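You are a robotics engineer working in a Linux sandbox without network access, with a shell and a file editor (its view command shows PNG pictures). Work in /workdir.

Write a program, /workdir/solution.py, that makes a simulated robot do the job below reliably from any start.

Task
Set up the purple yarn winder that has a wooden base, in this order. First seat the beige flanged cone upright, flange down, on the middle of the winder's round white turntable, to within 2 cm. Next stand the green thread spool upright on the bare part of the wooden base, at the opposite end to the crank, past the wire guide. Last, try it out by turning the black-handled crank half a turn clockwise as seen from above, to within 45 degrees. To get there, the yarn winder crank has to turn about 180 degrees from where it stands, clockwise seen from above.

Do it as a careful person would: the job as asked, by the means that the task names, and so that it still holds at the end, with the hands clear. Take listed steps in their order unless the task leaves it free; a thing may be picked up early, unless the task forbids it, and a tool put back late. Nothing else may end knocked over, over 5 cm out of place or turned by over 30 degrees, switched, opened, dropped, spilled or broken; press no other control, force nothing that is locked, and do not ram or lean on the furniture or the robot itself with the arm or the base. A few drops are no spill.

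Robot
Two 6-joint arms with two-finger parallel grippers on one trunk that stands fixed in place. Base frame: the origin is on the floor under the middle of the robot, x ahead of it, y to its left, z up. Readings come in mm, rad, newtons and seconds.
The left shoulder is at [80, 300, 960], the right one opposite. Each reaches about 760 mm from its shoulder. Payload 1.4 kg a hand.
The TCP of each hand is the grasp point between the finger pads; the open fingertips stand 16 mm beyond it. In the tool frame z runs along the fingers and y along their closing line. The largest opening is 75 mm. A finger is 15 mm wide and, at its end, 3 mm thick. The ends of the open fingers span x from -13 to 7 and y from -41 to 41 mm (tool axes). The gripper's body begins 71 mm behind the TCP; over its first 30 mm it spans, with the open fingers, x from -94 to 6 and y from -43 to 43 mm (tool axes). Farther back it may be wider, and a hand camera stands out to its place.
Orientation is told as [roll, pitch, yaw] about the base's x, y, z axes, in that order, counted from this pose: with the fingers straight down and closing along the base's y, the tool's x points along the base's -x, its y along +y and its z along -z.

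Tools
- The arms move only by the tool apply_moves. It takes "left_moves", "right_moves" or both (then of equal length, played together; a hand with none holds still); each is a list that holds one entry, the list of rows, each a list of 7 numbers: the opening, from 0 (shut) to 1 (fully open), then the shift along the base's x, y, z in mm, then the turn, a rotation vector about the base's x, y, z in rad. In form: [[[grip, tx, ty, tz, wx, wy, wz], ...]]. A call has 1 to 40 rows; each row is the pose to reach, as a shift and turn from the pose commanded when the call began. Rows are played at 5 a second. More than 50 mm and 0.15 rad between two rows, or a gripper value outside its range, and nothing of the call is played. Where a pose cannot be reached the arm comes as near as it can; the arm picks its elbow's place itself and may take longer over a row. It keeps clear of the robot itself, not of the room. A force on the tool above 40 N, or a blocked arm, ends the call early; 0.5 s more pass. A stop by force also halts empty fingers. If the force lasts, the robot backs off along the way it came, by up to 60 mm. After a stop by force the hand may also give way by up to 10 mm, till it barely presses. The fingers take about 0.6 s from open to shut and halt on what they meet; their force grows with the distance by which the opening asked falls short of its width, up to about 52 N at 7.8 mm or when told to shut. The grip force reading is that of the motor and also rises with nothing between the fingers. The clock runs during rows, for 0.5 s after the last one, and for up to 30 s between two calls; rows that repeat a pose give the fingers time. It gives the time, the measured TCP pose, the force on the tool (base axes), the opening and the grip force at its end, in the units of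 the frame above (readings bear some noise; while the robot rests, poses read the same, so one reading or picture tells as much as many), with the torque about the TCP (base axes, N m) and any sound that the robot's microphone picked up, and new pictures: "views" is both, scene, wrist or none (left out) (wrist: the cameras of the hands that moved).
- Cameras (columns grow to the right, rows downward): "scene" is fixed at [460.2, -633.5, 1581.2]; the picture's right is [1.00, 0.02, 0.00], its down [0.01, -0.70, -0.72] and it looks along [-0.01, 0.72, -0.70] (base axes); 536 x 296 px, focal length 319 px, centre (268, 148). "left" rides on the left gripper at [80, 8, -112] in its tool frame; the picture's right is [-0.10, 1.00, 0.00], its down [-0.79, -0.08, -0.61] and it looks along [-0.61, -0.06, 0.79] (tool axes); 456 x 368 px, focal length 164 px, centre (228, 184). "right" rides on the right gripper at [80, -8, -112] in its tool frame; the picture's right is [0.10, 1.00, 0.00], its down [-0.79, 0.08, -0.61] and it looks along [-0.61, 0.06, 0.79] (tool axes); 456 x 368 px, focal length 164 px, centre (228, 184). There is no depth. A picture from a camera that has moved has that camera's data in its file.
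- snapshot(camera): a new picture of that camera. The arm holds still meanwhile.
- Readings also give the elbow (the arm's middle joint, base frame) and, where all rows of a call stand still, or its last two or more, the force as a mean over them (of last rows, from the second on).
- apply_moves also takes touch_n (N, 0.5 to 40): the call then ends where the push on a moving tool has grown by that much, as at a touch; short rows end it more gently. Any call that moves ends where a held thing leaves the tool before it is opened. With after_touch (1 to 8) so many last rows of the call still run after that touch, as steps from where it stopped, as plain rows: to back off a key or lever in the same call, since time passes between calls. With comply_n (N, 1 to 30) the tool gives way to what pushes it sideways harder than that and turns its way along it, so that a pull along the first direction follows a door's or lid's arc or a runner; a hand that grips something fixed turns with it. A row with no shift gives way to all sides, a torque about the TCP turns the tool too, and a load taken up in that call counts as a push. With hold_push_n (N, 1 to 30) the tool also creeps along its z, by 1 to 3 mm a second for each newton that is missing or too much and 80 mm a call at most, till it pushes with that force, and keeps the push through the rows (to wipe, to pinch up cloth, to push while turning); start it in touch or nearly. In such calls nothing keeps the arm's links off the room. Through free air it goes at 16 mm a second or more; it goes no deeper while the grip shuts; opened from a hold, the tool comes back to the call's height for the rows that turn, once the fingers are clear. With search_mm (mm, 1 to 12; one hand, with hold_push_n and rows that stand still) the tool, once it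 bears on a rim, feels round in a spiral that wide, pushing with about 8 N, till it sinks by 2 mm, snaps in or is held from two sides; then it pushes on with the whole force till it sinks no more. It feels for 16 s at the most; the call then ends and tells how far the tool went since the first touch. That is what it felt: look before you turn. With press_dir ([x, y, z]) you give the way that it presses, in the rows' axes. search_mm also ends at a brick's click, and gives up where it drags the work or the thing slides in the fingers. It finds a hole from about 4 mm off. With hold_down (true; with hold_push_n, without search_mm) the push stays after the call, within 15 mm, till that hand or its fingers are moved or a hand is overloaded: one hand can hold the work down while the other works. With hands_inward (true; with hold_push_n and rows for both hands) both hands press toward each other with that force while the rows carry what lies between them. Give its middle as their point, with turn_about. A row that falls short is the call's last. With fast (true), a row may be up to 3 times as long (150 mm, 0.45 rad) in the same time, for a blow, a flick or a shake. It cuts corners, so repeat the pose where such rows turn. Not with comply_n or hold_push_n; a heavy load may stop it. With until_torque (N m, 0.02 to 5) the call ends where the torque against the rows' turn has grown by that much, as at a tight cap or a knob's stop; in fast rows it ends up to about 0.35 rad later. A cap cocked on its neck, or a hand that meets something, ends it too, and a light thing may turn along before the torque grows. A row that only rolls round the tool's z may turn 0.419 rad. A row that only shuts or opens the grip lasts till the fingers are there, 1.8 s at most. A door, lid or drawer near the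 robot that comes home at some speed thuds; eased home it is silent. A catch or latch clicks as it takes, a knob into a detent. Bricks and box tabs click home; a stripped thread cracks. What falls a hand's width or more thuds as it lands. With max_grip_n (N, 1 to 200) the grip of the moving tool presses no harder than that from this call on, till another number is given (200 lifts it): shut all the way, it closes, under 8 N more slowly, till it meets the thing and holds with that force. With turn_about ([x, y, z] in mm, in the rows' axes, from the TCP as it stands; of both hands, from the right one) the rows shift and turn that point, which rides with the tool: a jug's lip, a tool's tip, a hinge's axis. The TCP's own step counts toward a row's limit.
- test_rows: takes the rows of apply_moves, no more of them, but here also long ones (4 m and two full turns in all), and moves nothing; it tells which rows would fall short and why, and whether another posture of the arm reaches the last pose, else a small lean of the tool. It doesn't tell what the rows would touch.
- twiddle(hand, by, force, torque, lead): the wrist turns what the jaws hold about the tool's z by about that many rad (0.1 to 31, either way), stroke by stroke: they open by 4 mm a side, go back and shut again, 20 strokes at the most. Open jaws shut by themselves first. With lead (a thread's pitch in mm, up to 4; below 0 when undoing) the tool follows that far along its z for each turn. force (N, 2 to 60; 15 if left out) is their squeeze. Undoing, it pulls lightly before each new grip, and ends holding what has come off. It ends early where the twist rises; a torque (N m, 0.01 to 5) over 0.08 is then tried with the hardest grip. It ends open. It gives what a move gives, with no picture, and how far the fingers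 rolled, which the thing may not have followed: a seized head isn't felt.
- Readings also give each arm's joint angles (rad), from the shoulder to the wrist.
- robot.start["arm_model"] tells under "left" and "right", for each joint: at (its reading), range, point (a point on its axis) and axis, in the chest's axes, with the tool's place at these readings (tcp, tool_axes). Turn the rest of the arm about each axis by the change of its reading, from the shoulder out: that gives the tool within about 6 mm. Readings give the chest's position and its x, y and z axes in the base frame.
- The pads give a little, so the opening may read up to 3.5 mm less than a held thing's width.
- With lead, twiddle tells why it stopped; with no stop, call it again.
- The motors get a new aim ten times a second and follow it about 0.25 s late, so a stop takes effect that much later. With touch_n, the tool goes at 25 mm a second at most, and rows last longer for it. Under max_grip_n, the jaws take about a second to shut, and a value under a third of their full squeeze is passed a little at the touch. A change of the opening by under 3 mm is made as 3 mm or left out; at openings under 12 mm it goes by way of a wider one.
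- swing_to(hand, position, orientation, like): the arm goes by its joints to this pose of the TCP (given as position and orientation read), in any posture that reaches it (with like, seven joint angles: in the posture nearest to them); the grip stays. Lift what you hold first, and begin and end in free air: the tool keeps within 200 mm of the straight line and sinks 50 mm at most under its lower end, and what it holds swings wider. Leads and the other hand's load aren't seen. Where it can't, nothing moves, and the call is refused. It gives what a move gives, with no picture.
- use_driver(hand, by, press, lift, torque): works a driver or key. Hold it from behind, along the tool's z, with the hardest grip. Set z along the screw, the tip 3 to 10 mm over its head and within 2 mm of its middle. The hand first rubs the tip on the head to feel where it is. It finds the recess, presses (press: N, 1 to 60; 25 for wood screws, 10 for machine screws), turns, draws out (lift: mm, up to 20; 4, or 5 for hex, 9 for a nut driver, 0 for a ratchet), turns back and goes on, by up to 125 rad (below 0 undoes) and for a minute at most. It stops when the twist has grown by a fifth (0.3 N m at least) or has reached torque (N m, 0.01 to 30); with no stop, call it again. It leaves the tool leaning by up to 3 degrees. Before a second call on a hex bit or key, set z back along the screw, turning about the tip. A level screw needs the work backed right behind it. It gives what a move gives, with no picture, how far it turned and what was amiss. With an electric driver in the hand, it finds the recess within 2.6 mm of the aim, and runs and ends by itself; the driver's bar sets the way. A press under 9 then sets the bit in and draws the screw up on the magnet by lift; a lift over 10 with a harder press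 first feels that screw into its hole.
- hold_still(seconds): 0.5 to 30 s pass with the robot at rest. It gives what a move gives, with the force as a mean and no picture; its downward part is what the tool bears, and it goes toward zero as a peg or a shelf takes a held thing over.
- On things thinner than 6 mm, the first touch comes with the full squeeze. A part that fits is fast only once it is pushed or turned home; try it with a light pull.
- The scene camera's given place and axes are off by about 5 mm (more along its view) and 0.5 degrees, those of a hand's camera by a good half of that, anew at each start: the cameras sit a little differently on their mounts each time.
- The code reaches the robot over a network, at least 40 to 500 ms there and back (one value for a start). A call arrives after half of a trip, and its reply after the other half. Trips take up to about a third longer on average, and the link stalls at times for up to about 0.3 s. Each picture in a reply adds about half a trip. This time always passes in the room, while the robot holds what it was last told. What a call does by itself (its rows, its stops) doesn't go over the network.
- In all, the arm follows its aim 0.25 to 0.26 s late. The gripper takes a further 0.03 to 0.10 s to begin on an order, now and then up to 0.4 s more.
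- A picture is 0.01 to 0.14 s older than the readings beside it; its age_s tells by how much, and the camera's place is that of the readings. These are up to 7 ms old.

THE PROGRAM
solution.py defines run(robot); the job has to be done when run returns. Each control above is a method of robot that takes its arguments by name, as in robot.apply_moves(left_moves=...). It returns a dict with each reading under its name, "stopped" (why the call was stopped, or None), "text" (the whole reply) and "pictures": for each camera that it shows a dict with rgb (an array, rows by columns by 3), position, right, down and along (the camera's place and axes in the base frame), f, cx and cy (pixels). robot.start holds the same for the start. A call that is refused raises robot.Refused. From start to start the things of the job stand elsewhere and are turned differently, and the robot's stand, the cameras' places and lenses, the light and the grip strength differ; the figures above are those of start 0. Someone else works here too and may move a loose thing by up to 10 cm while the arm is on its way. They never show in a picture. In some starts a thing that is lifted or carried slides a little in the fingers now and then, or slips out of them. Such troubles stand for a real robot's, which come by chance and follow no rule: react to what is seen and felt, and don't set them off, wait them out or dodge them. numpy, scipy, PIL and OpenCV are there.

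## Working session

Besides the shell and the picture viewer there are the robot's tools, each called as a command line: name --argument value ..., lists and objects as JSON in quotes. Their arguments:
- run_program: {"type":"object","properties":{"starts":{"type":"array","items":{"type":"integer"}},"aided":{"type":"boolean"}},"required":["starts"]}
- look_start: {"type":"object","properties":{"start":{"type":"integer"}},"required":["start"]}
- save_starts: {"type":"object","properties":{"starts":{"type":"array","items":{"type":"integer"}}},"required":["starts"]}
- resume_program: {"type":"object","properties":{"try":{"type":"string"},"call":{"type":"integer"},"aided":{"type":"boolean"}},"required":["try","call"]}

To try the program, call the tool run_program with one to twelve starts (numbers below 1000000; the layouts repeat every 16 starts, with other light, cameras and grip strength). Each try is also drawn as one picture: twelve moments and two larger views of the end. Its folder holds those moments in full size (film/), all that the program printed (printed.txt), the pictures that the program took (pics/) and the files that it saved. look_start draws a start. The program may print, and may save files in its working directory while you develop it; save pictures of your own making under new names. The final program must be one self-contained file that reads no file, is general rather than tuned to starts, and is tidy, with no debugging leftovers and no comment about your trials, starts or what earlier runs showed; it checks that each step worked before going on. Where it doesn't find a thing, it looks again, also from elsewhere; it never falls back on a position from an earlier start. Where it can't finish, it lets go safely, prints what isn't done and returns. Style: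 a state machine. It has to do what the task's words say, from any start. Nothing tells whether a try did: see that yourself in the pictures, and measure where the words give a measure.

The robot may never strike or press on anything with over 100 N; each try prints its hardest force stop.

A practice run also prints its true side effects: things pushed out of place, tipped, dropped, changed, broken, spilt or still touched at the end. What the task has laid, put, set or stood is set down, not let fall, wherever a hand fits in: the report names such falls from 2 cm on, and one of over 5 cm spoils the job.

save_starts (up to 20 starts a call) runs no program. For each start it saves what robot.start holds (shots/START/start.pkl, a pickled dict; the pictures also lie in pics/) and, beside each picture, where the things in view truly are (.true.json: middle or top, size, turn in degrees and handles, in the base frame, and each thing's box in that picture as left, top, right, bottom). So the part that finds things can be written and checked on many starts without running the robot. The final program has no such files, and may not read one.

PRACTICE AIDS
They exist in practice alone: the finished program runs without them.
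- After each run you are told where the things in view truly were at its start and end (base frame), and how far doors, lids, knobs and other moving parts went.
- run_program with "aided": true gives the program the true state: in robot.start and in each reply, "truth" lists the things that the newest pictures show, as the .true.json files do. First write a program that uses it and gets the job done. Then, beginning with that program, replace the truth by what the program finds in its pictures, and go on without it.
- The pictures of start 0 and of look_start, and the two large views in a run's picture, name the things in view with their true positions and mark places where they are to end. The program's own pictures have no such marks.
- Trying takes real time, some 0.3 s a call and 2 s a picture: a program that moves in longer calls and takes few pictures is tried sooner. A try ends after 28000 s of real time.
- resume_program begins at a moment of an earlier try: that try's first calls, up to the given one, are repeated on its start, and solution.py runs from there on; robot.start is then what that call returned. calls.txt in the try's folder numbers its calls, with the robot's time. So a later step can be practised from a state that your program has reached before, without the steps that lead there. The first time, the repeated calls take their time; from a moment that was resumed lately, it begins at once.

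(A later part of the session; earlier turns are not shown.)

View /workdir/dev/sc0.png

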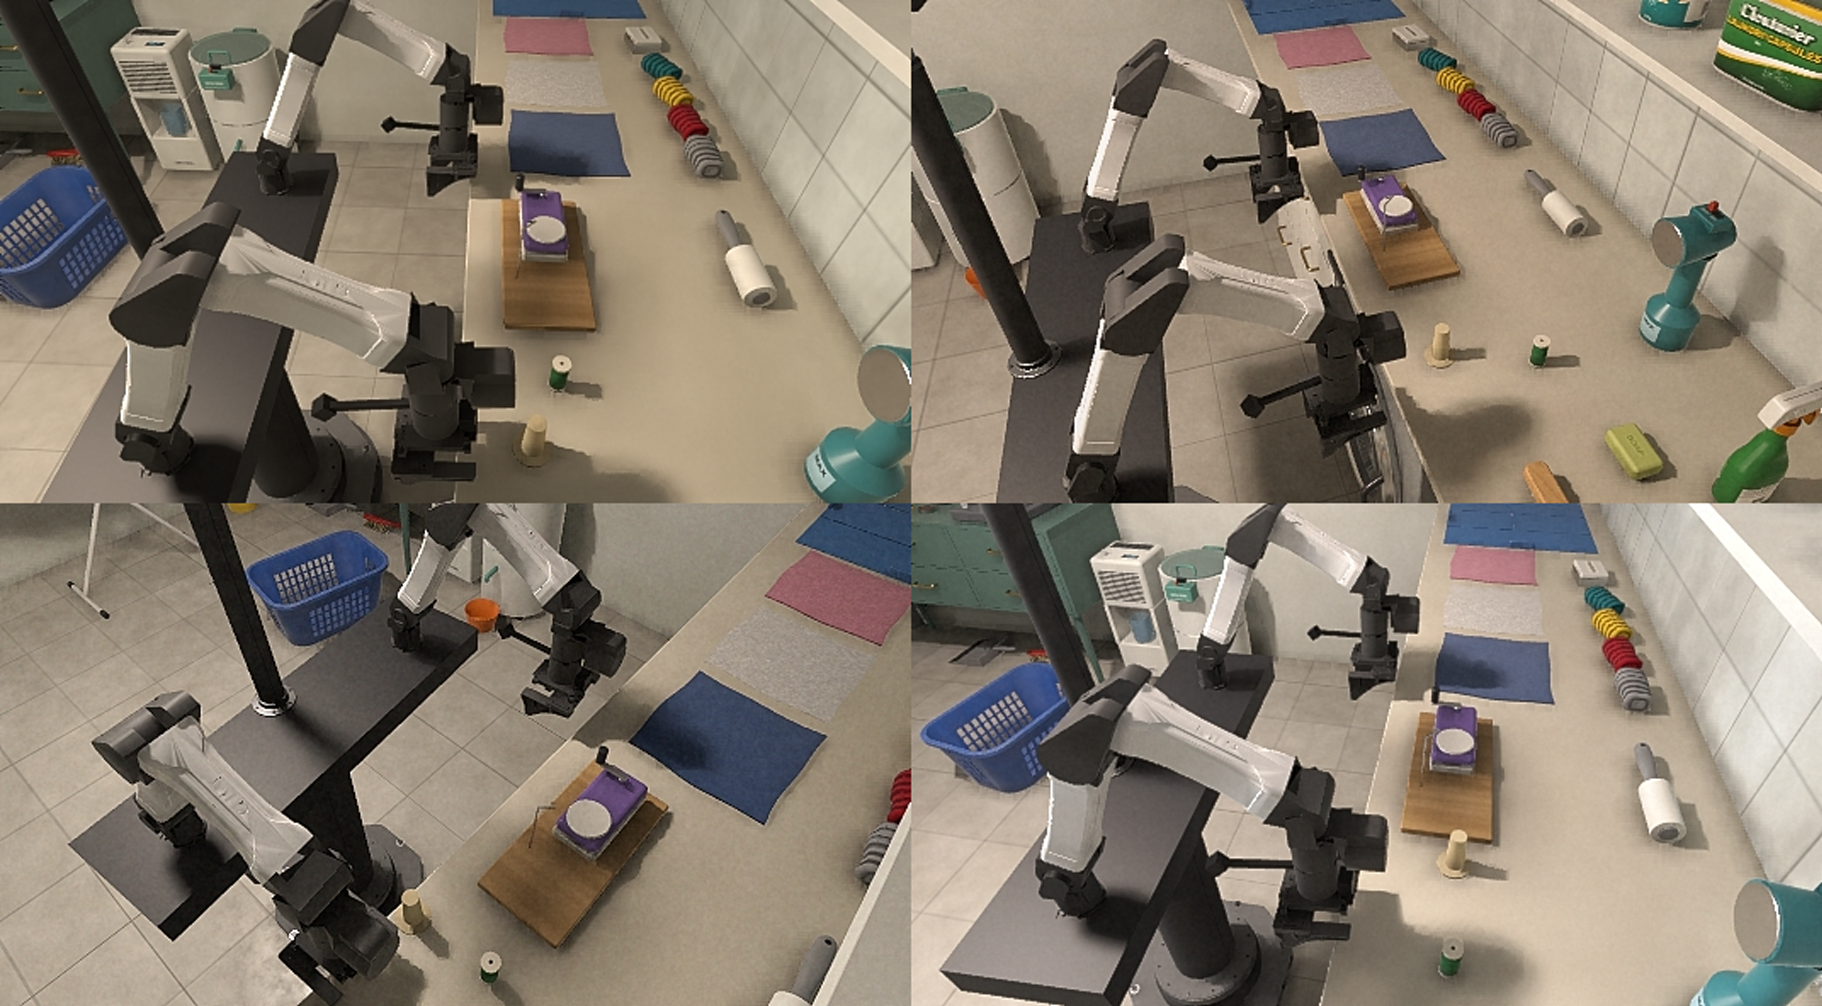

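View /workdir/dev/sc1.png

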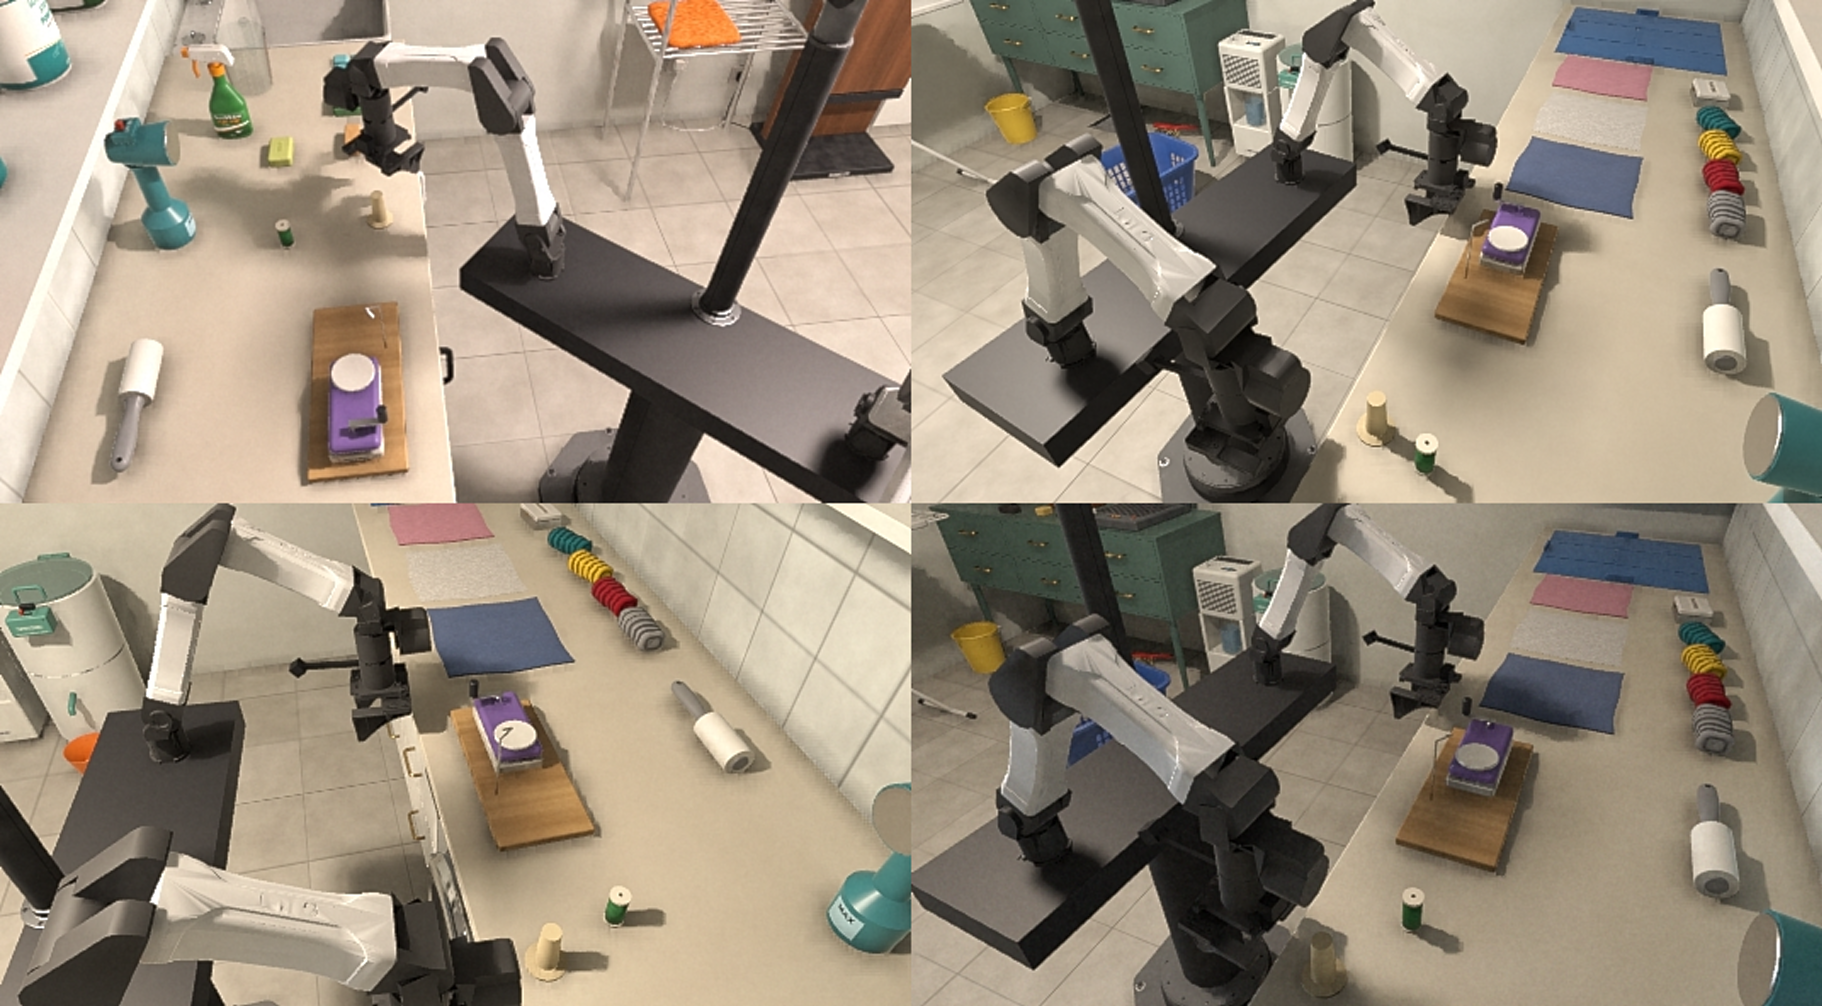

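View /workdir/dev/sc2.png

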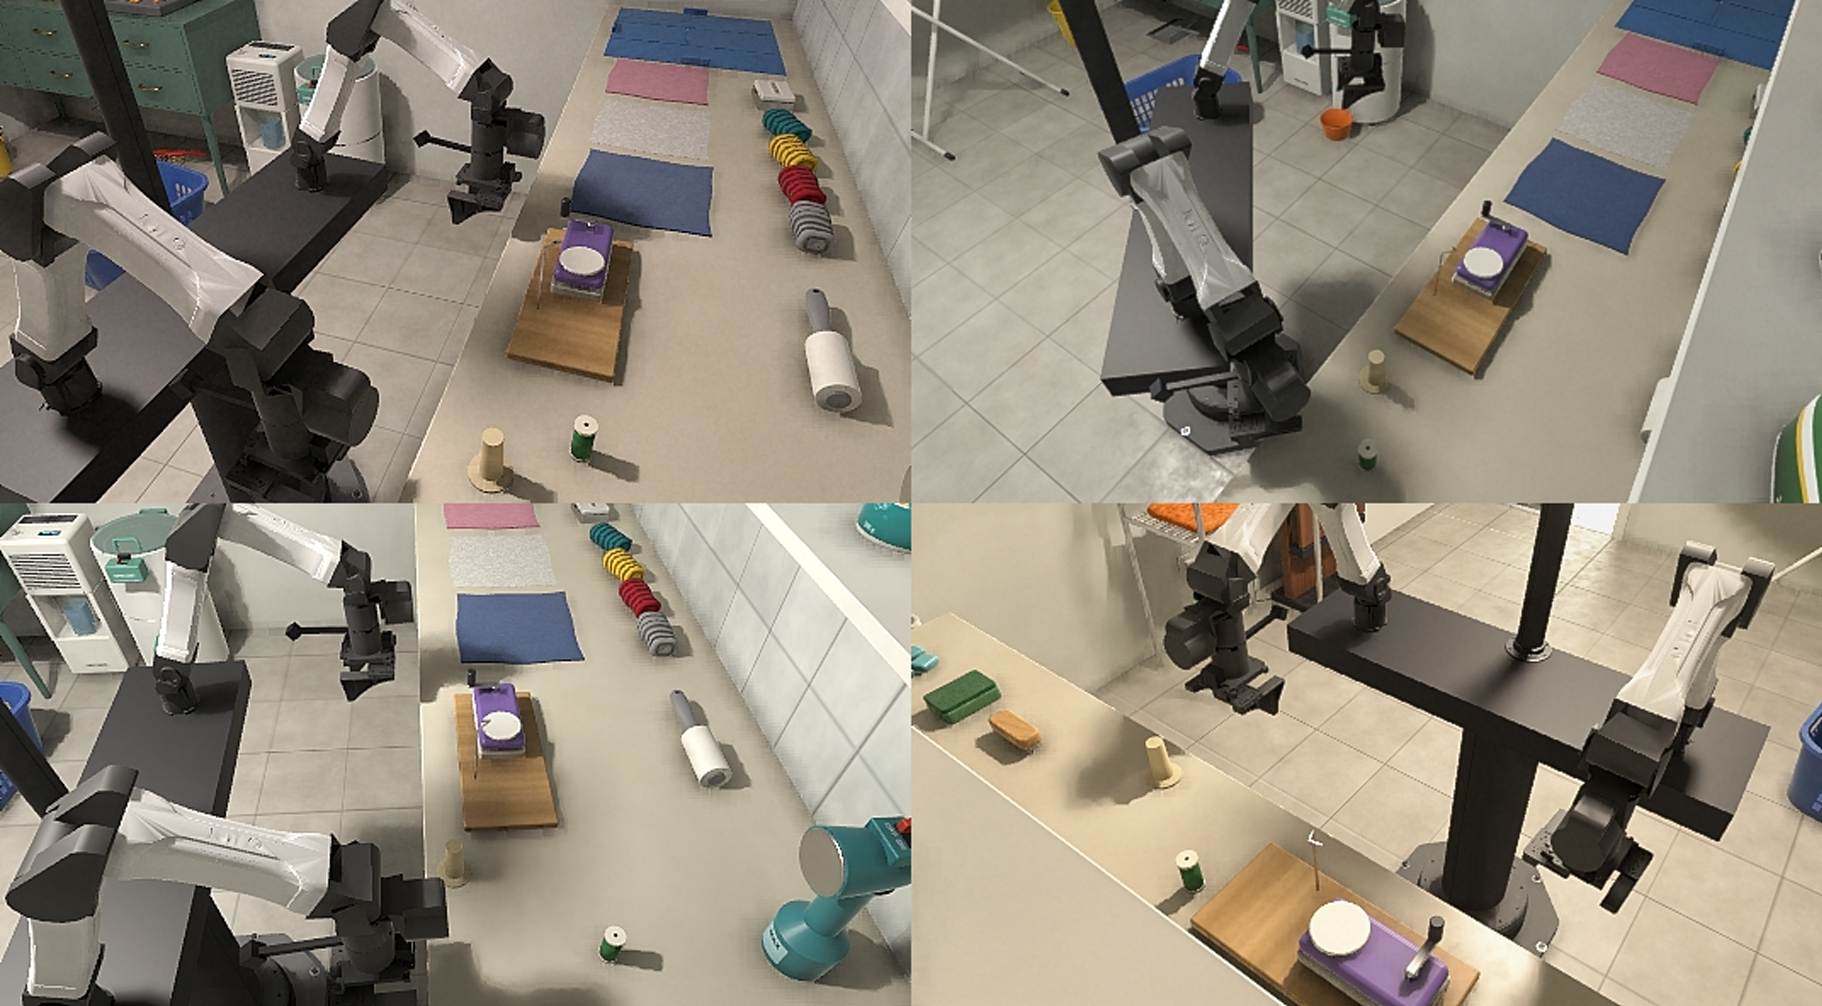

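View /workdir/dev/sc3.png

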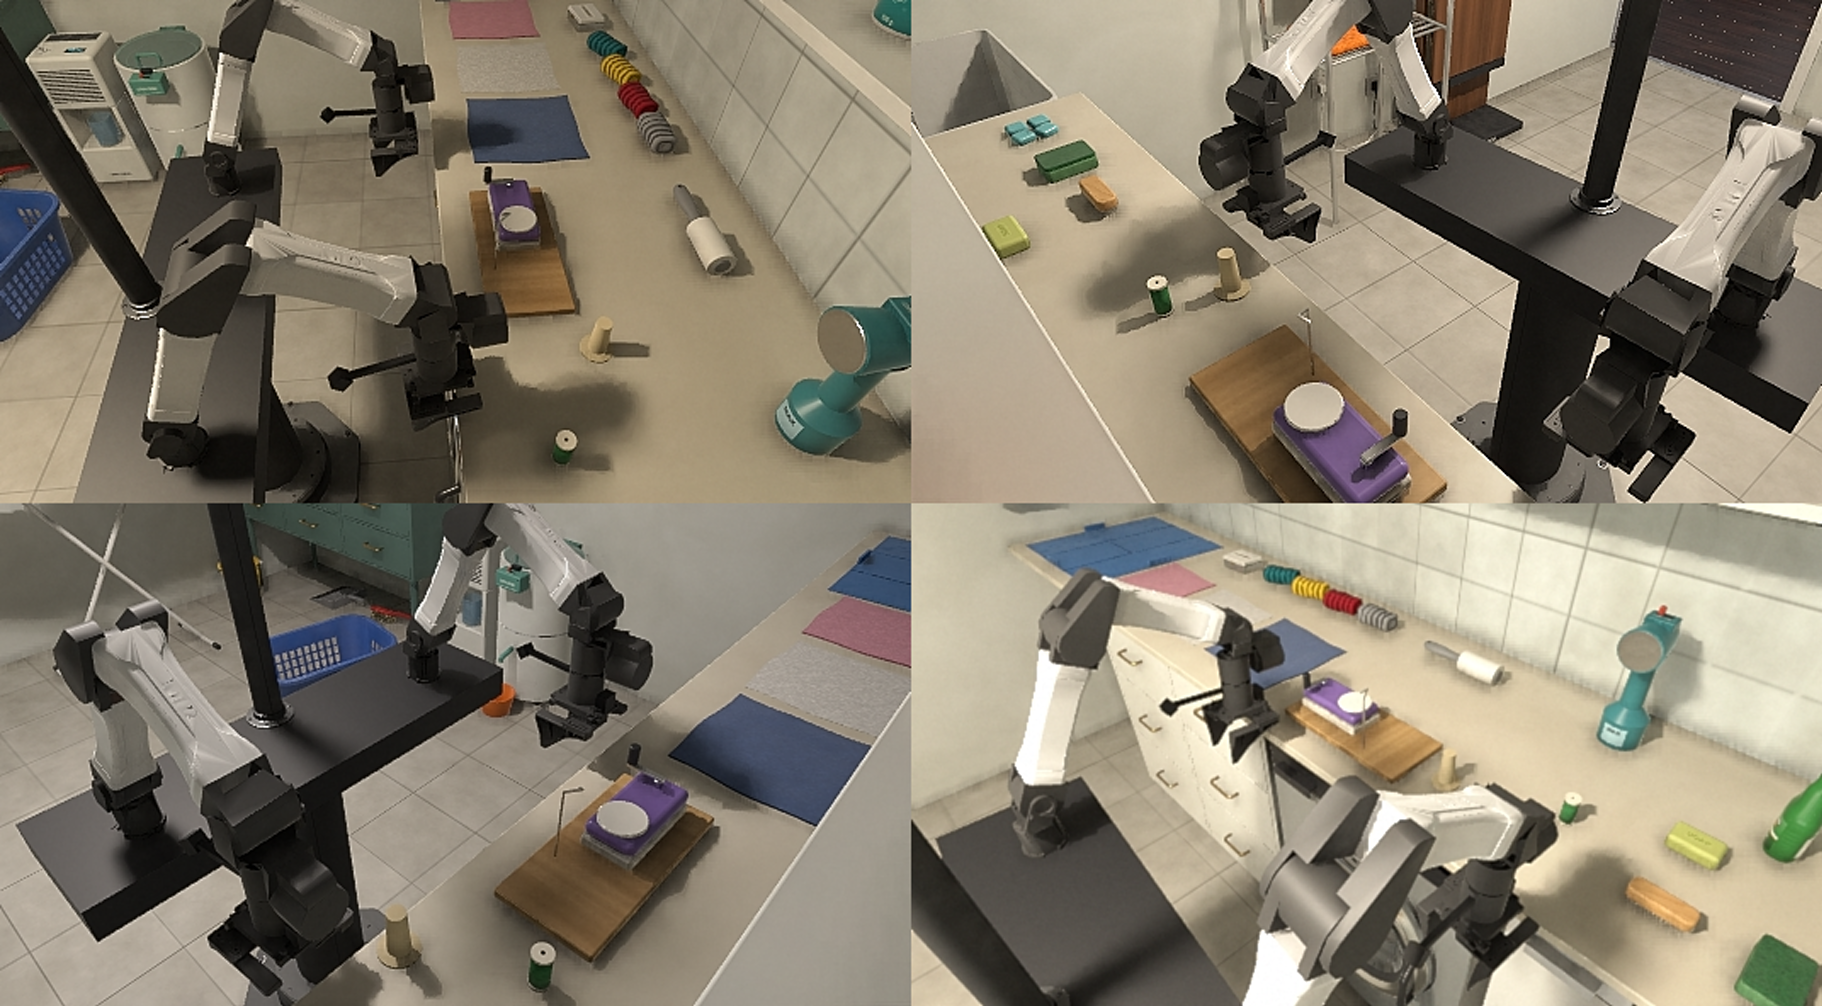

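```bash
cd /workdir && cat > dev/common.py <<'E'
import json,pickle,numpy as np,cv2,os
def truth(s):
    T={}
    for c in ['scene','left','right']:
        for t in json.load(open(f'/workdir/shots/{s}/pics/000_{c}.true.json'))['things']:
            T[t['name']+('_top' if 'top' in t else '')]=t
    return T
def tdict(l):
    return {t['name']+('_top' if 'top' in t else ''):t for t in l}
def start(s): return pickle.load(open(f'/workdir/shots/{s}/start.pkl','rb'))
def proj(p,X):
    d=np.asarray(X,float)-p['position']
    z=d@p['along']
    return np.stack([p['cx']+p['f']*(d@p['right'])/z,p['cy']+p['f']*(d@p['down'])/z],-1)
def sheet(ims,n):
    h=max(i.shape[0] for i in ims);w=max(i.shape[1] for i in ims)
    ims=[np.pad(i,((0,h-i.shape[0]),(0,w-i.shape[1]),(0,0))) for i in ims]
    while len(ims)%n: ims.append(np.zeros_like(ims[0]))
    return np.vstack([np.hstack(ims[i:i+n]) for i in range(0,len(ims),n)])
def crop(rgb,c,r,k):
    M=np.array([[k,0,k*(r-c[0]+.5)-.5],[0,k,k*(r-c[1]+.5)-.5]],float)
    return cv2.warpAffine(np.ascontiguousarray(rgb[...,::-1]),M,(int(2*r*k),int(2*r*k)),flags=cv2.INTER_CUBIC)
E
cat > dev/z.py <<'E'
from common import *
ims=[]
for s in [11,13,14,2,4,8]:
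    T=truth(s);p=start(s)['pictures']['scene']
    c=proj(p,T['yarn winder spindle_top']['top'])
    ims.append(crop(p['rgb'],c+[0,-5],65,4))
cv2.imwrite('v.png',sheet(ims,3))
E
cd dev && python3 z.py; cat ../shots/0/pics/000_left.true.json | head -c 1500
```

```text
{"time_s": 0.0, "things": [{"name": "yarn cone", "centre": [562.0, -293.0, 913.0], "size": [54.0, 54.0, 70.0], "yaw": -40.0, "tilt": 0, "foot_top_z": [878.0, 948.0]}, {"name": "yarn winder spindle", "top": [611.0, 79.0, 946.0], "size": [60.0, 60.0], "yaw": 178.0}, {"name": "thread spool", "centre": [607.0, -194.0, 906.0], "size": [27.0, 27.0, 56.0], "yaw": -57.0, "tilt": 0, "foot_top_z": [878.0, 934.0]}, {"name": "yarn winder's yarn stand", "top": [607.0, -46.0, 894.0], "size": [100.0, 84.0], "yaw": 178.0}, {"name": "yarn winder crank", "centre": [583.0, 175.0, 962.0], "handles": [[569.0, 176.0, 974.0]], "moves": "turns", "axis": [0.0, 0.0, -1.0], "pivot": [614.0, 174.0, 938.0], "now": -0.0, "shut_open": [0.0, 360.0], "box": [128, 333, 167, 368]}, {"name": "tumble dryer start button", "centre": [500.0, -281.0, 758.0], "handles": [[498.0, -281.0, 758.0]], "moves": "slides", "axis": [1.0, -0.03, 0.0], "now": -0.0, "shut_open": [0.0, 2.0]}, {"name": "tumble dryer power button", "centre": [503.0, -176.0, 758.0], "handles": [[501.0, -176.0, 758.0]], "moves": "slides", "axis": [1.0, -0.03, 0.0], "now": -0.0, "shut_open": [0.0, 2.0], "box": [12, 204, 24, 210]}, {"name": "tumble dryer water tank", "centre": [588.0, 160.0, 766.0], "handles": [[492.0, 165.0, 749.0]], "moves": "slides", "axis": [-1.0, 0.03, 0.0], "now": 0.0, "shut_open": [0.0, 200.0], "box": [102, 180, 226, 227]}, {"name": "washing machine soap drawer", "centre": [597.0, -483.0, 767.0], "handles": [[492.0, -475.0, 749.0
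```

View /workdir/dev/v.png

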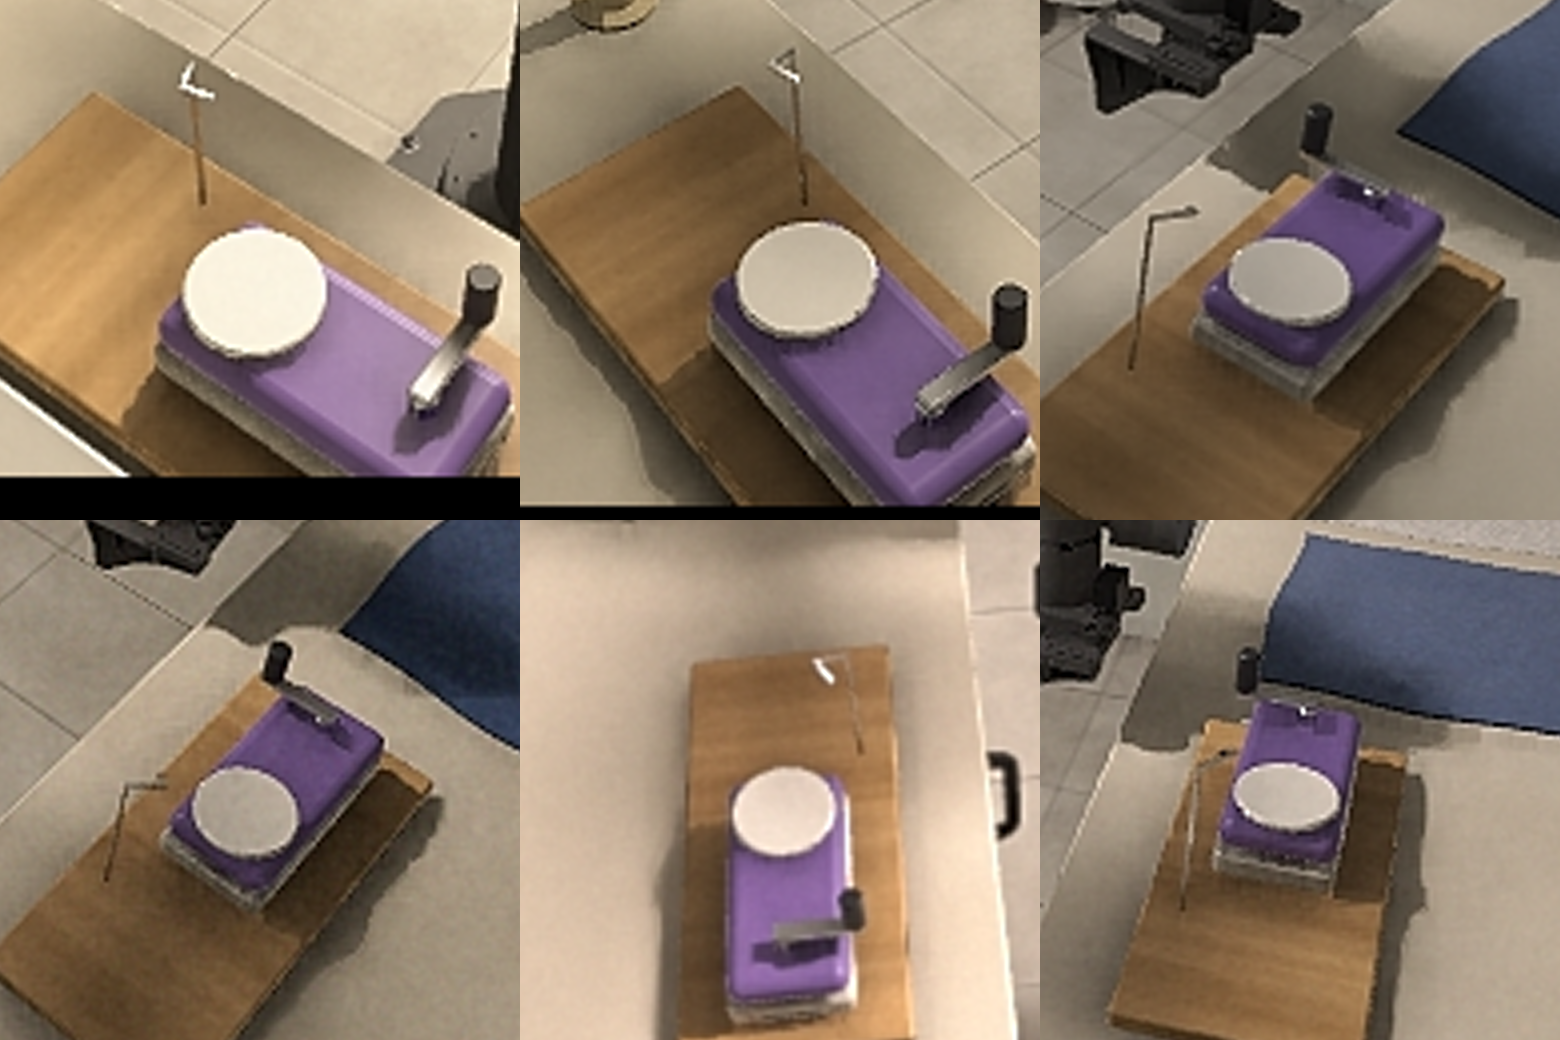

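```bash
cd /workdir && cat > dev/exlib.py <<'E'
import numpy as np, pickle
from scipy.spatial.transform import Rotation as Rot
R0=np.diag([-1.,1.,-1.])
def pose_of(r,h):
    return np.array(r[h+'_position'],float), Rot.from_euler('xyz',r[h+'_orientation']).as_matrix()@R0
def aim(az,tilt):
    return Rot.from_euler('yz',[-tilt,az],degrees=True).as_matrix()@R0
LOG=[]
class Arm:
    def __init__(s,robot,h):
        s.robot=robot;s.h=h;s.p,s.R=pose_of(robot.start,h);s.cp,s.cR=s.p.copy(),s.R.copy();s.g=1.
    def go(s,p,R=None,g=None,step=35,tag='',**kw):
        R=s.cR if R is None else R
        if g is not None:s.g=g
        d=np.array(p)-s.cp;w=Rot.from_matrix(R@s.cR.T).as_rotvec()
        n=int(max(1,np.ceil(np.linalg.norm(d)/step),np.ceil(np.linalg.norm(w)/.13)))
        rows=[[s.g,*(d*k/n),*(w*k/n)] for k in list(range(1,n+1))+[n]]
        r=s.robot.apply_moves(**{s.h+'_moves':[[[float(x) for x in q] for q in rows]]},**kw)
        s.cp,s.cR=np.array(p,float),R
        s.p,s.R=pose_of(r,s.h)
        print(tag,s.h,r['time_s'],'cmd',s.cp.round(1),'err',(s.p-s.cp).round(1),Rot.from_matrix(s.R@s.cR.T).as_rotvec(degrees=True).round(1),'F',r[s.h+'_contact_force'],'w',r[s.h+'_grip_width'],r[s.h+'_gripper_force'],r['stopped'])
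        if r['stopped']: print(r['text']); s.cp,s.cR=s.p.copy(),s.R.copy()
        r['tag']=tag;r['hand']=s.h;r['cmd']=(s.cp,s.cR);LOG.append(r)
        return r
def tdict(l): return {t['name']+('_top' if 'top' in t else ''):t for t in l}
def save(): pickle.dump([dict(r) for r in LOG],open('log.pkl','wb'))
E
cat > dev/ex1.py <<'E'
def run(robot):
    import os
    print(os.getcwd(),os.listdir('.'),os.path.exists('/workdir/dev'))
    T=tdict(robot.start['truth'])
    L,Rr=Arm(robot,'left'),Arm(robot,'right')
    try:
        r=Rr.go(Rr.cp+[0,0,170],tag='up');print(r['text'])
        L.go(L.cp+[0,0,200],tag='up')
        for name,tilt in(('yarn cone',40),('thread spool',45)):
            c=np.array(T[name]['centre']);c[2]=T[name]['foot_top_z'][1]-20
            az=np.degrees(np.arctan2(c[1]+300,c[0]-60))
            R=aim(az,tilt)
            r=Rr.go(c-R[:,2]*150,R,views='both',tag=name+'150')
            T.update(tdict(r['truth']));print(T[name]);c[:2]=T[name]['centre'][:2]
            r=Rr.go(c-R[:,2]*70,R,views='wrist',tag=name+'70')
            e=Rr.p-Rr.cp
            r=Rr.go(c-e,R,views='both',step=15,tag=name+'0')
            r=Rr.go(c-e,R,g=0,max_grip_n=20,tag=name+'shut')
            r=Rr.go(c-e,R,g=0,views='both',tag=name+'shut')
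            T.update(tdict(r['truth']));print(T[name])
            r=Rr.go(c-e+[0,0,60],R,views='both',tag=name+'lift')
            T.update(tdict(r['truth']));print(T[name])
            r=Rr.go(c-e+[0,0,15],R,tag='low')
            r=Rr.go(c-e+[0,0,-25],R,step=5,touch_n=4,views='wrist',tag='touch')
            r=Rr.go(Rr.cp,g=1,tag='open')
            r=Rr.go(c-R[:,2]*150,R,views='wrist',tag='back')
            T.update(tdict(r['truth']));print(T[name])
        c=np.array(T["yarn winder's yarn stand_top"]['top'])+[0,0,40]
        R=aim(40,40);Rr.go(c-R[:,2]*130,R,views='both',tag='stand')
        Rr.go([420,-300,1050],aim(0,40))
        c=np.array(T["yarn winder spindle_top"]['top'])+[0,0,50]
        R=aim(-20,40);L.go(c-R[:,2]*150,R,views='both',tag='sp150')
        L.go(c-R[:,2]*60,R,views='wrist',tag='sp60')
        c=np.array(T["yarn winder crank"]['handles'][0])
        R=aim(-15,45);L.go(c-R[:,2]*120,R,views='wrist',tag='h120')
        L.go(c-R[:,2]*50,R,views='both',tag='h50')
    finally: save()
E
cat dev/exlib.py dev/ex1.py > solution.py
```

```text
(no output)
```

run_program --starts '[0]' --aided true

```text
start 0: the program ran to its end; ended at 49 s after 28 calls; force stops 0; side effects: none; picture: runs/002_start0/film.png
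truly, at the start (base frame, mm): yarn cone middle [562.0, -293.0, 913.0], turned -40.0 degrees; yarn winder spindle top [611.0, 79.0, 946.0], turned 178.0 degrees; thread spool middle [607.0, -194.0, 906.0], turned -57.0 degrees; yarn winder's yarn stand top [607.0, -46.0, 894.0], turned 178.0 degrees; yarn winder crank middle [583.0, 175.0, 962.0], turned to -0.0 degrees (shut 0.0, open 360.0); tumble dryer start button middle [500.0, -281.0, 758.0], slid to -0.0 (shut 0.0, open 2.0); tumble dryer power button middle [503.0, -176.0, 758.0], slid to -0.0 (shut 0.0, open 2.0); tumble dryer water tank middle [588.0, 160.0, 766.0], slid to 0.0 (shut 0.0, open 200.0); washing machine soap drawer middle [597.0, -483.0, 767.0], slid to 0.0 (shut 0.0, open 200.0); yarn winder middle [611.0, 64.0, 949.0], turned 178.0 degrees; yarn winder spindle middle [611.0, 79.0, 943.0], turned to -0.0 degrees (shut 0.0, open 360.0); stain brush middle [592.0, -549.0, 895.0], turned -92.0 degrees; tumble dryer program dial middle [500.0, -20.0, 774.0], turned to -0.0 degrees (shut 0.0, open 315.0); flannel middle [702.0, 457.0, 881.0], its own corners [[842.0, 587.0, 881.0], [582.0, 598.0, 881.0], [567.0, 336.0, 881.0], [827.0, 324.0, 881.0]], 100% lying open; washing machine program dial middle [500.0, -661.0, 774.0], turned to -0.0 degrees (shut 0.0, open 315.0); bar of laundry soap middle [752.0, -550.0, 892.0], turned -92.0 degrees
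truly, at the end (base frame, mm): yarn cone middle [519.0, -379.0, 913.0], turned -38.0 degrees; yarn winder spindle top [611.0, 79.0, 946.0], turned 165.0 degrees; thread spool middle [616.0, -189.0, 906.0], turned -56.0 degrees; yarn winder's yarn stand top [607.0, -46.0, 894.0], turned 178.0 degrees; yarn winder crank middle [584.0, 179.0, 962.0], turned to 6.7 degrees (shut 0.0, open 360.0); yarn winder middle [611.0, 64.0, 949.0], turned 178.0 degrees; yarn winder spindle middle [611.0, 79.0, 943.0], turned to 13.5 degrees (shut 0.0, open 360.0); tumble dryer water tank middle [588.0, 160.0, 766.0], slid to 0.0 (shut 0.0, open 200.0); tumble dryer program dial middle [500.0, -20.0, 774.0], turned to -0.0 degrees (shut 0.0, open 315.0); tumble dryer start button middle [500.0, -281.0, 758.0], slid to -0.0 (shut 0.0, open 2.0); flannel middle [702.0, 457.0, 881.0], its own corners [[842.0, 587.0, 881.0], [582.0, 598.0, 881.0], [567.0, 336.0, 881.0], [827.0, 324.0, 881.0]], 100% lying open; tumble dryer power button middle [503.0, -176.0, 758.0], slid to -0.0 (shut 0.0, open 2.0); stain brush middle [592.0, -549.0, 895.0], turned -92.0 degrees; washing machine soap drawer middle [597.0, -483.0, 767.0], slid to 0.0 (shut 0.0, open 200.0); bar of laundry soap middle [752.0, -550.0, 892.0], turned -92.0 degrees
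truly, parts that move: yarn winder crank turns from 0 (shut) to 360 (open) degrees: -0 at the start, -0 to 6.7 on the way, 6.7 at the end; tumble dryer start button slides from 0 (shut) to 2 (open) mm: -0 at the start, -0 to -0 on the way, -0 at the end; tumble dryer power button slides from 0 (shut) to 2 (open) mm: -0 at the start, -0 to -0 on the way, -0 at the end; tumble dryer water tank slides from 0 (shut) to 200 (open) mm: 0 at the start, 0 to 0 on the way, 0 at the end; washing machine soap drawer slides from 0 (shut) to 200 (open) mm: 0 at the start, 0 to 0 on the way, 0 at the end; yarn winder spindle turns from 0 (shut) to 360 (open) degrees: -0 at the start, -0 to 13.5 on the way, 13.5 at the end; tumble dryer program dial turns from 0 (shut) to 315 (open) degrees: -0 at the start, -0 to -0 on the way, -0 at the end; washing machine program dial turns from 0 (shut) to 315 (open) degrees: -0 at the start, -0 to -0 on the way, -0 at the end
.0, 950.0], 'size': [27.0, 27.0, 56.0], 'yaw': -56.0, 'tilt': 1, 'foot_top_z': [922.0, 978.0]}
low right 32.2 cmd [ 612.6 -193.1  927.3] err [ 1.3 -0.9  8.8] [ 0.2 -0.2 -0.1] F [1.3, 1.1, 2.1] w 26.0 18.0 None
touch right 34.4 cmd [ 612.6 -193.1  887.3] err [ 5.4  1.  27.7] [ 0.6 -2.1  0. ] F [-1.3, -0.2, 0.3] w 26.0 17.8 stopped in row 8 (right hand): the force on the tool changed by as much as was asked; the commanded pose now lies on the row's line, as far along as the tool got
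time_s: 34.4
left_position: [399.0, 297.0, 1008.7]
left_orientation: [-0.009, -0.007, -0.01]
left_contact_force: [0.3, -0.4, -0.3]
left_torque: [0.01, -0.06, 0.01]
left_grip_width: 75.0
left_gripper_force: 0.0
left_joint angles: [0.005, 0.449, 0.0, 1.157, 1.529, 1.562, -0.005]
left_elbow: [194.0, 299.1, 1198.1]
right_position: [618.0, -192.1, 915.0]
right_orientation: [0.005, -0.824, 0.188]
right_contact_force: [-1.3, -0.2, 0.3]
right_torque: [-0.07, 0.08, -0.01]
right_grip_width: 26.0
right_gripper_force: 17.8
right_joint angles: [0.19, 0.639, 0.0, 1.419, 0.262, 1.567, 0.002]
right_elbow: [234.0, -266.0, 1171.8]
right joints allow a turn about the tool's z of: [2.094, -2.094]
chest position: [-0.1, 0.2, 960.1]
chest axes: [[1.0, 0.0, 0.0], [0.0, 1.0, 0.0], [0.0, 0.0, 1.0]]
stopped in row 8 (right hand): the force on the tool changed by as much as was asked; the commanded pose now lies on the row's line, as far along as the tool got
open right 36.0 cmd [ 618.  -192.1  915. ] err [-0.9 -0.3 -0.9] [-0.1  0.3 -0.1] F [-1.8, -1.0, -0.6] w 74.8 0.0 None
back right 37.8 cmd [ 502.9 -214.2 1020.1] err [2.4 0.9 0.9] [ 0.2 -0.5  0. ] F [4.5, 0.1, 1.3] w 74.8 0.1 None
{'name': 'thread spool', 'centre': [616.0, -189.0, 906.0], 'size': [27.0, 27.0, 56.0], 'yaw': -56.0, 'tilt': 0, 'foot_top_z': [878.0, 934.0]}
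stand right 39.5 cmd [ 543.   -99.7 1033.6] err [-2.9 -1.8  3.2] [-0.2 -0.1 -0.6] F [-10.9, -3.2, -5.7] w 74.8 0.1 None
 right 41.8 cmd [ 420. -300. 1050.] err [3.2 0.5 1.3] [-0.3 -0.2  0.4] F [1.6, 0.4, 1.4] w 74.8 0.1 None
sp150 left 44.0 cmd [ 520.4  112.  1110.9] err [ -0.1   0.4 -69. ] [-0.6 -0.5  0.1] F [-2.4, 1.7, 0.8] w 75.0 0.0 None
sp60 left 45.5 cmd [ 574.8   92.2 1042. ] err [ -2.1   0.6 -72.8] [-0.3  0.   0. ] F [2.2, -1.8, 0.4] w 75.0 0.1 None
h120 left 47.1 cmd [ 487.   198.  1058.9] err [  0.7  -0.5 -78.8] [ 0.2  0.6 -0.1] F [4.5, -2.2, 1.2] w 75.0 0.1 None
h50 left 48.5 cmd [ 534.8  185.2 1009.4] err [ -4.1   1.4 -76.5] [0.2 0.3 0. ] F [-8.0, 2.6, -1.6] w 75.0 0.1 None
```

```bash
cd /workdir; ls runs/* runs/002_start0/pics; grep -v -E '^(left_|right_|chest|time_s)' runs/002_start0/printed.txt | cut -c1-260 | head -40; head -5 runs/002_start0/calls.txt | cut -c1-300
```

```text
runs/002_start0:
calls.txt
film
film.png
log.pkl
pics
printed.txt
solution.py

runs/002_start0/pics:
000_left.json
000_left.png
000_right.json
000_right.png
000_scene.json
000_scene.png
003_right.json
003_right.png
003_scene.json
003_scene.png
004_right.json
004_right.png
005_right.json
005_right.png
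005_scene.json
005_scene.png
007_right.json
007_right.png
007_scene.json
007_scene.png
008_right.json
008_right.png
008_scene.json
008_scene.png
010_right.json
010_right.png
012_right.json
012_right.png
014_right.json
014_right.png
014_scene.json
014_scene.png
015_right.json
015_right.png
016_right.json
016_right.png
016_scene.json
016_scene.png
018_right.json
018_right.png
018_scene.json
018_scene.png
019_right.json
019_right.png
019_scene.json
019_scene.png
021_right.json
021_right.png
024_right.json
024_right.png
025_right.json
025_right.png
025_scene.json
025_scene.png
027_left.json
027_left.png
027_scene.json
027_scene.png
028_left.json
028_left.png
029_left.json
029_left.png
030_left.json
030_left.png
030_scene.json
030_scene.png
/workdir/runs/002_start0 ['.link', 'solution.py', 'printed.txt', 'pics'] True
up right 1.4 cmd [ 393.1 -302.3 1054.4] err [  1.    0.6 -50.8] [0.1 0.3 0.1] F [-1.8, -0.8, -2.3] w 75.0 0.1 None
right hand out of reach, approached as far as the arm can: row 4 (row 4: joint 4 at its end (1 is at the shoulder); short by 17.0 mm and 0.0 rad)
right joints allow a turn about the tool's z of: [2.094, -2.094]
up left 2.7 cmd [ 398.   297.5 1084.7] err [  0.8  -0.4 -76. ] [-0.1 -0.2 -0.1] F [-1.8, -0.3, -1.6] w 75.0 0.0 None
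yarn cone150 right 4.7 cmd [ 465.6 -294.3 1042.9] err [  0.5  -0.4 -51.8] [-0.2  0.4 -0.1] F [5.1, -0.2, 1.3] w 75.0 0.1 None
{'name': 'yarn cone', 'centre': [562.0, -293.0, 913.0], 'size': [54.0, 54.0, 70.0], 'yaw': -40.0, 'tilt': 0, 'foot_top_z': [878.0, 948.0]}
yarn cone70 right 6.2 cmd [ 517.  -293.6  981.6] err [ -5.2  -2.1 -51.9] [-0.2  0.7 -0.3] F [-4.4, 0.0, -0.6] w 75.0 0.0 None
yarn cone0 right 7.8 cmd [ 567.2 -290.9  979.9] err [ -2.1  -0.7 -47.5] [-0.1 -0.6  0. ] F [-8.5, 0.1, -2.1] w 75.0 0.1 None
yarn coneshut right 12.2 cmd [ 567.2 -290.9  979.9] err [ -1.8  -1.  -48.9] [-0.1 -0.2 -0.1] F [-1.3, 0.6, 0.5] w 0.0 9.8 None
yarn coneshut right 13.2 cmd [ 567.2 -290.9  979.9] err [ -1.8  -1.  -48.9] [-0.1 -0.2 -0.1] F [-0.5, 0.5, 0.2] w 0.0 9.6 None
{'name': 'yarn cone', 'centre': [519.0, -379.0, 913.0], 'size': [54.0, 54.0, 70.0], 'yaw': -38.0, 'tilt': 0, 'foot_top_z': [878.0, 948.0]}
yarn conelift right 14.4 cmd [ 567.2 -290.9 1039.9] err [ -0.1   0.2 -61.8] [-0.1  0.8  0.1] F [-0.4, -1.1, -2.6] w 0.0 10.2 None
{'name': 'yarn cone', 'centre': [519.0, -379.0, 913.0], 'size': [54.0, 54.0, 70.0], 'yaw': -38.0, 'tilt': 0, 'foot_top_z': [878.0, 948.0]}
low right 15.7 cmd [ 567.2 -290.9  994.9] err [  0.5   0.8 -49.8] [-0.  -0.3  0.1] F [-2.0, -0.2, 0.7] w 0.0 9.8 None
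touch right 17.1 cmd [ 567.2 -290.9  954.9] err [ -0.2   0.3 -17.1] [-0.  -0.3  0.1] F [3.6, 0.2, 0.7] w 0.0 9.9 stopped in row 4 (right hand): the force on the tool changed by as much as was asked; the commanded pose now lies on the row's line, as far along a
right joints allow a turn about the tool's z of: [2.094, -2.094]
stopped in row 4 (right hand): the force on the tool changed by as much as was asked; the commanded pose now lies on the row's line, as far along as the tool got
open right 18.5 cmd [ 567.  -290.6  937.8] err [-0.1 -0.1 -0.2] [-0.   0.1 -0. ] F [-0.8, 0.0, -1.2] w 74.3 0.1 None
back right 20.3 cmd [ 465.6 -294.3 1042.9] err [ 0.4  1.8 -6.2] [-0.1  1.1  0.1] F [-0.3, 0.2, -3.1] w 74.3 0.1 None
{'name': 'yarn cone', 'centre': [519.0, -379.0, 913.0], 'size': [54.0, 54.0, 70.0], 'yaw': -38.0, 'tilt': 0, 'foot_top_z': [878.0, 948.0]}
thread spool150 right 21.8 cmd [ 502.9 -214.2 1020.1] err [-2.6 -1.   6.9] [ 0.2 -0.2 -0.1] F [-0.3, -0.9, 1.5] w 74.3 0.1 None
{'name': 'thread spool', 'centre': [607.0, -194.0, 906.0], 'size': [27.0, 27.0, 56.0], 'yaw': -57.0, 'tilt': 0, 'foot_top_z': [878.0, 934.0]}
thread spool70 right 23.2 cmd [ 558.4 -203.4  963.5] err [-5.6 -0.9  1.7] [ 0.   0.6 -0.1] F [-3.8, -1.0, -0.3] w 74.3 0.0 None
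thread spool0 right 25.2 cmd [ 612.6 -193.1  912.3] err [-5.6 -2.4  1.9] [ 0.   0.6 -0.1] F [-5.4, -1.4, 0.3] w 74.3 0.0 None
thread spoolshut right 28.7 cmd [ 612.6 -193.1  912.3] err [-3.8 -2.1  3.3] [ 0.1  0.3 -0.1] F [-4.2, -0.7, 0.7] w 26.0 17.8 None
thread spoolshut right 29.7 cmd [ 612.6 -193.1  912.3] err [-3.8 -2.1  3.3] [ 0.1  0.3 -0.1] F [-4.3, -0.3, 0.6] w 26.0 18.5 None
{'name': 'thread spool', 'centre': [606.0, -191.0, 906.0], 'size': [27.0, 27.0, 56.0], 'yaw': -56.0, 'tilt': 0, 'foot_top_z': [878.0, 934.0]}
thread spoollift right 30.9 cmd [ 612.6 -193.1  972.3] err [ -2.1  -1.6 -11.6] [-0.2  1.7 -0.1] F [-0.4, -0.3, -2.7] w 26.0 17.8 None
{'name': 'thread spool', 'centre': [608.0, -191.0, 950.0], 'size': [27.0, 27.0, 56.0], 'yaw': -56.0, 'tilt': 1, 'foot_top_z': [922.0, 978.0]}
low right 32.2 cmd [ 612.6 -193.1  927.3] err [ 1.3 -0.9  8.8] [ 0.2 -0.2 -0.1] F [1.3, 1.1, 2.1] w 26.0 18.0 None
touch right 34.4 cmd [ 612.6 -193.1  887.3] err [ 5.4  1.  27.7] [ 0.6 -2.1  0. ] F [-1.3, -0.2, 0.3] w 26.0 17.8 stopped in row 8 (right hand): the force on the tool changed by as much as was asked; the commanded pose now lies on the row's line, as far along 
right joints allow a turn about the tool's z of: [2.094, -2.094]
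stopped in row 8 (right hand): the force on the tool changed by as much as was asked; the commanded pose now lies on the row's line, as far along as the tool got
open right 36.0 cmd [ 618.  -192.1  915. ] err [-0.9 -0.3 -0.9] [-0.1  0.3 -0.1] F [-1.8, -1.0, -0.6] w 74.8 0.0 None
back right 37.8 cmd [ 502.9 -214.2 1020.1] err [2.4 0.9 0.9] [ 0.2 -0.5  0. ] F [4.5, 0.1, 1.3] w 74.8 0.1 None
{'name': 'thread spool', 'centre': [616.0, -189.0, 906.0], 'size': [27.0, 27.0, 56.0], 'yaw': -56.0, 'tilt': 0, 'foot_top_z': [878.0, 934.0]}
stand right 39.5 cmd [ 543.   -99.7 1033.6] err [-2.9 -1.8  3.2] [-0.2 -0.1 -0.6] F [-10.9, -3.2, -5.7] w 74.8 0.1 None
 right 41.8 cmd [ 420. -300. 1050.] err [3.2 0.5 1.3] [-0.3 -0.2  0.4] F [1.6, 0.4, 1.4] w 74.8 0.1 None
sp150 left 44.0 cmd [ 520.4  112.  1110.9] err [ -0.1   0.4 -69. ] [-0.6 -0.5  0.1] F [-2.4, 1.7, 0.8] w 75.0 0.0 None
1 1.4 s apply_moves
2 2.7 s apply_moves
3 4.7 s apply_moves
4 6.2 s apply_moves
5 7.8 s apply_moves
```

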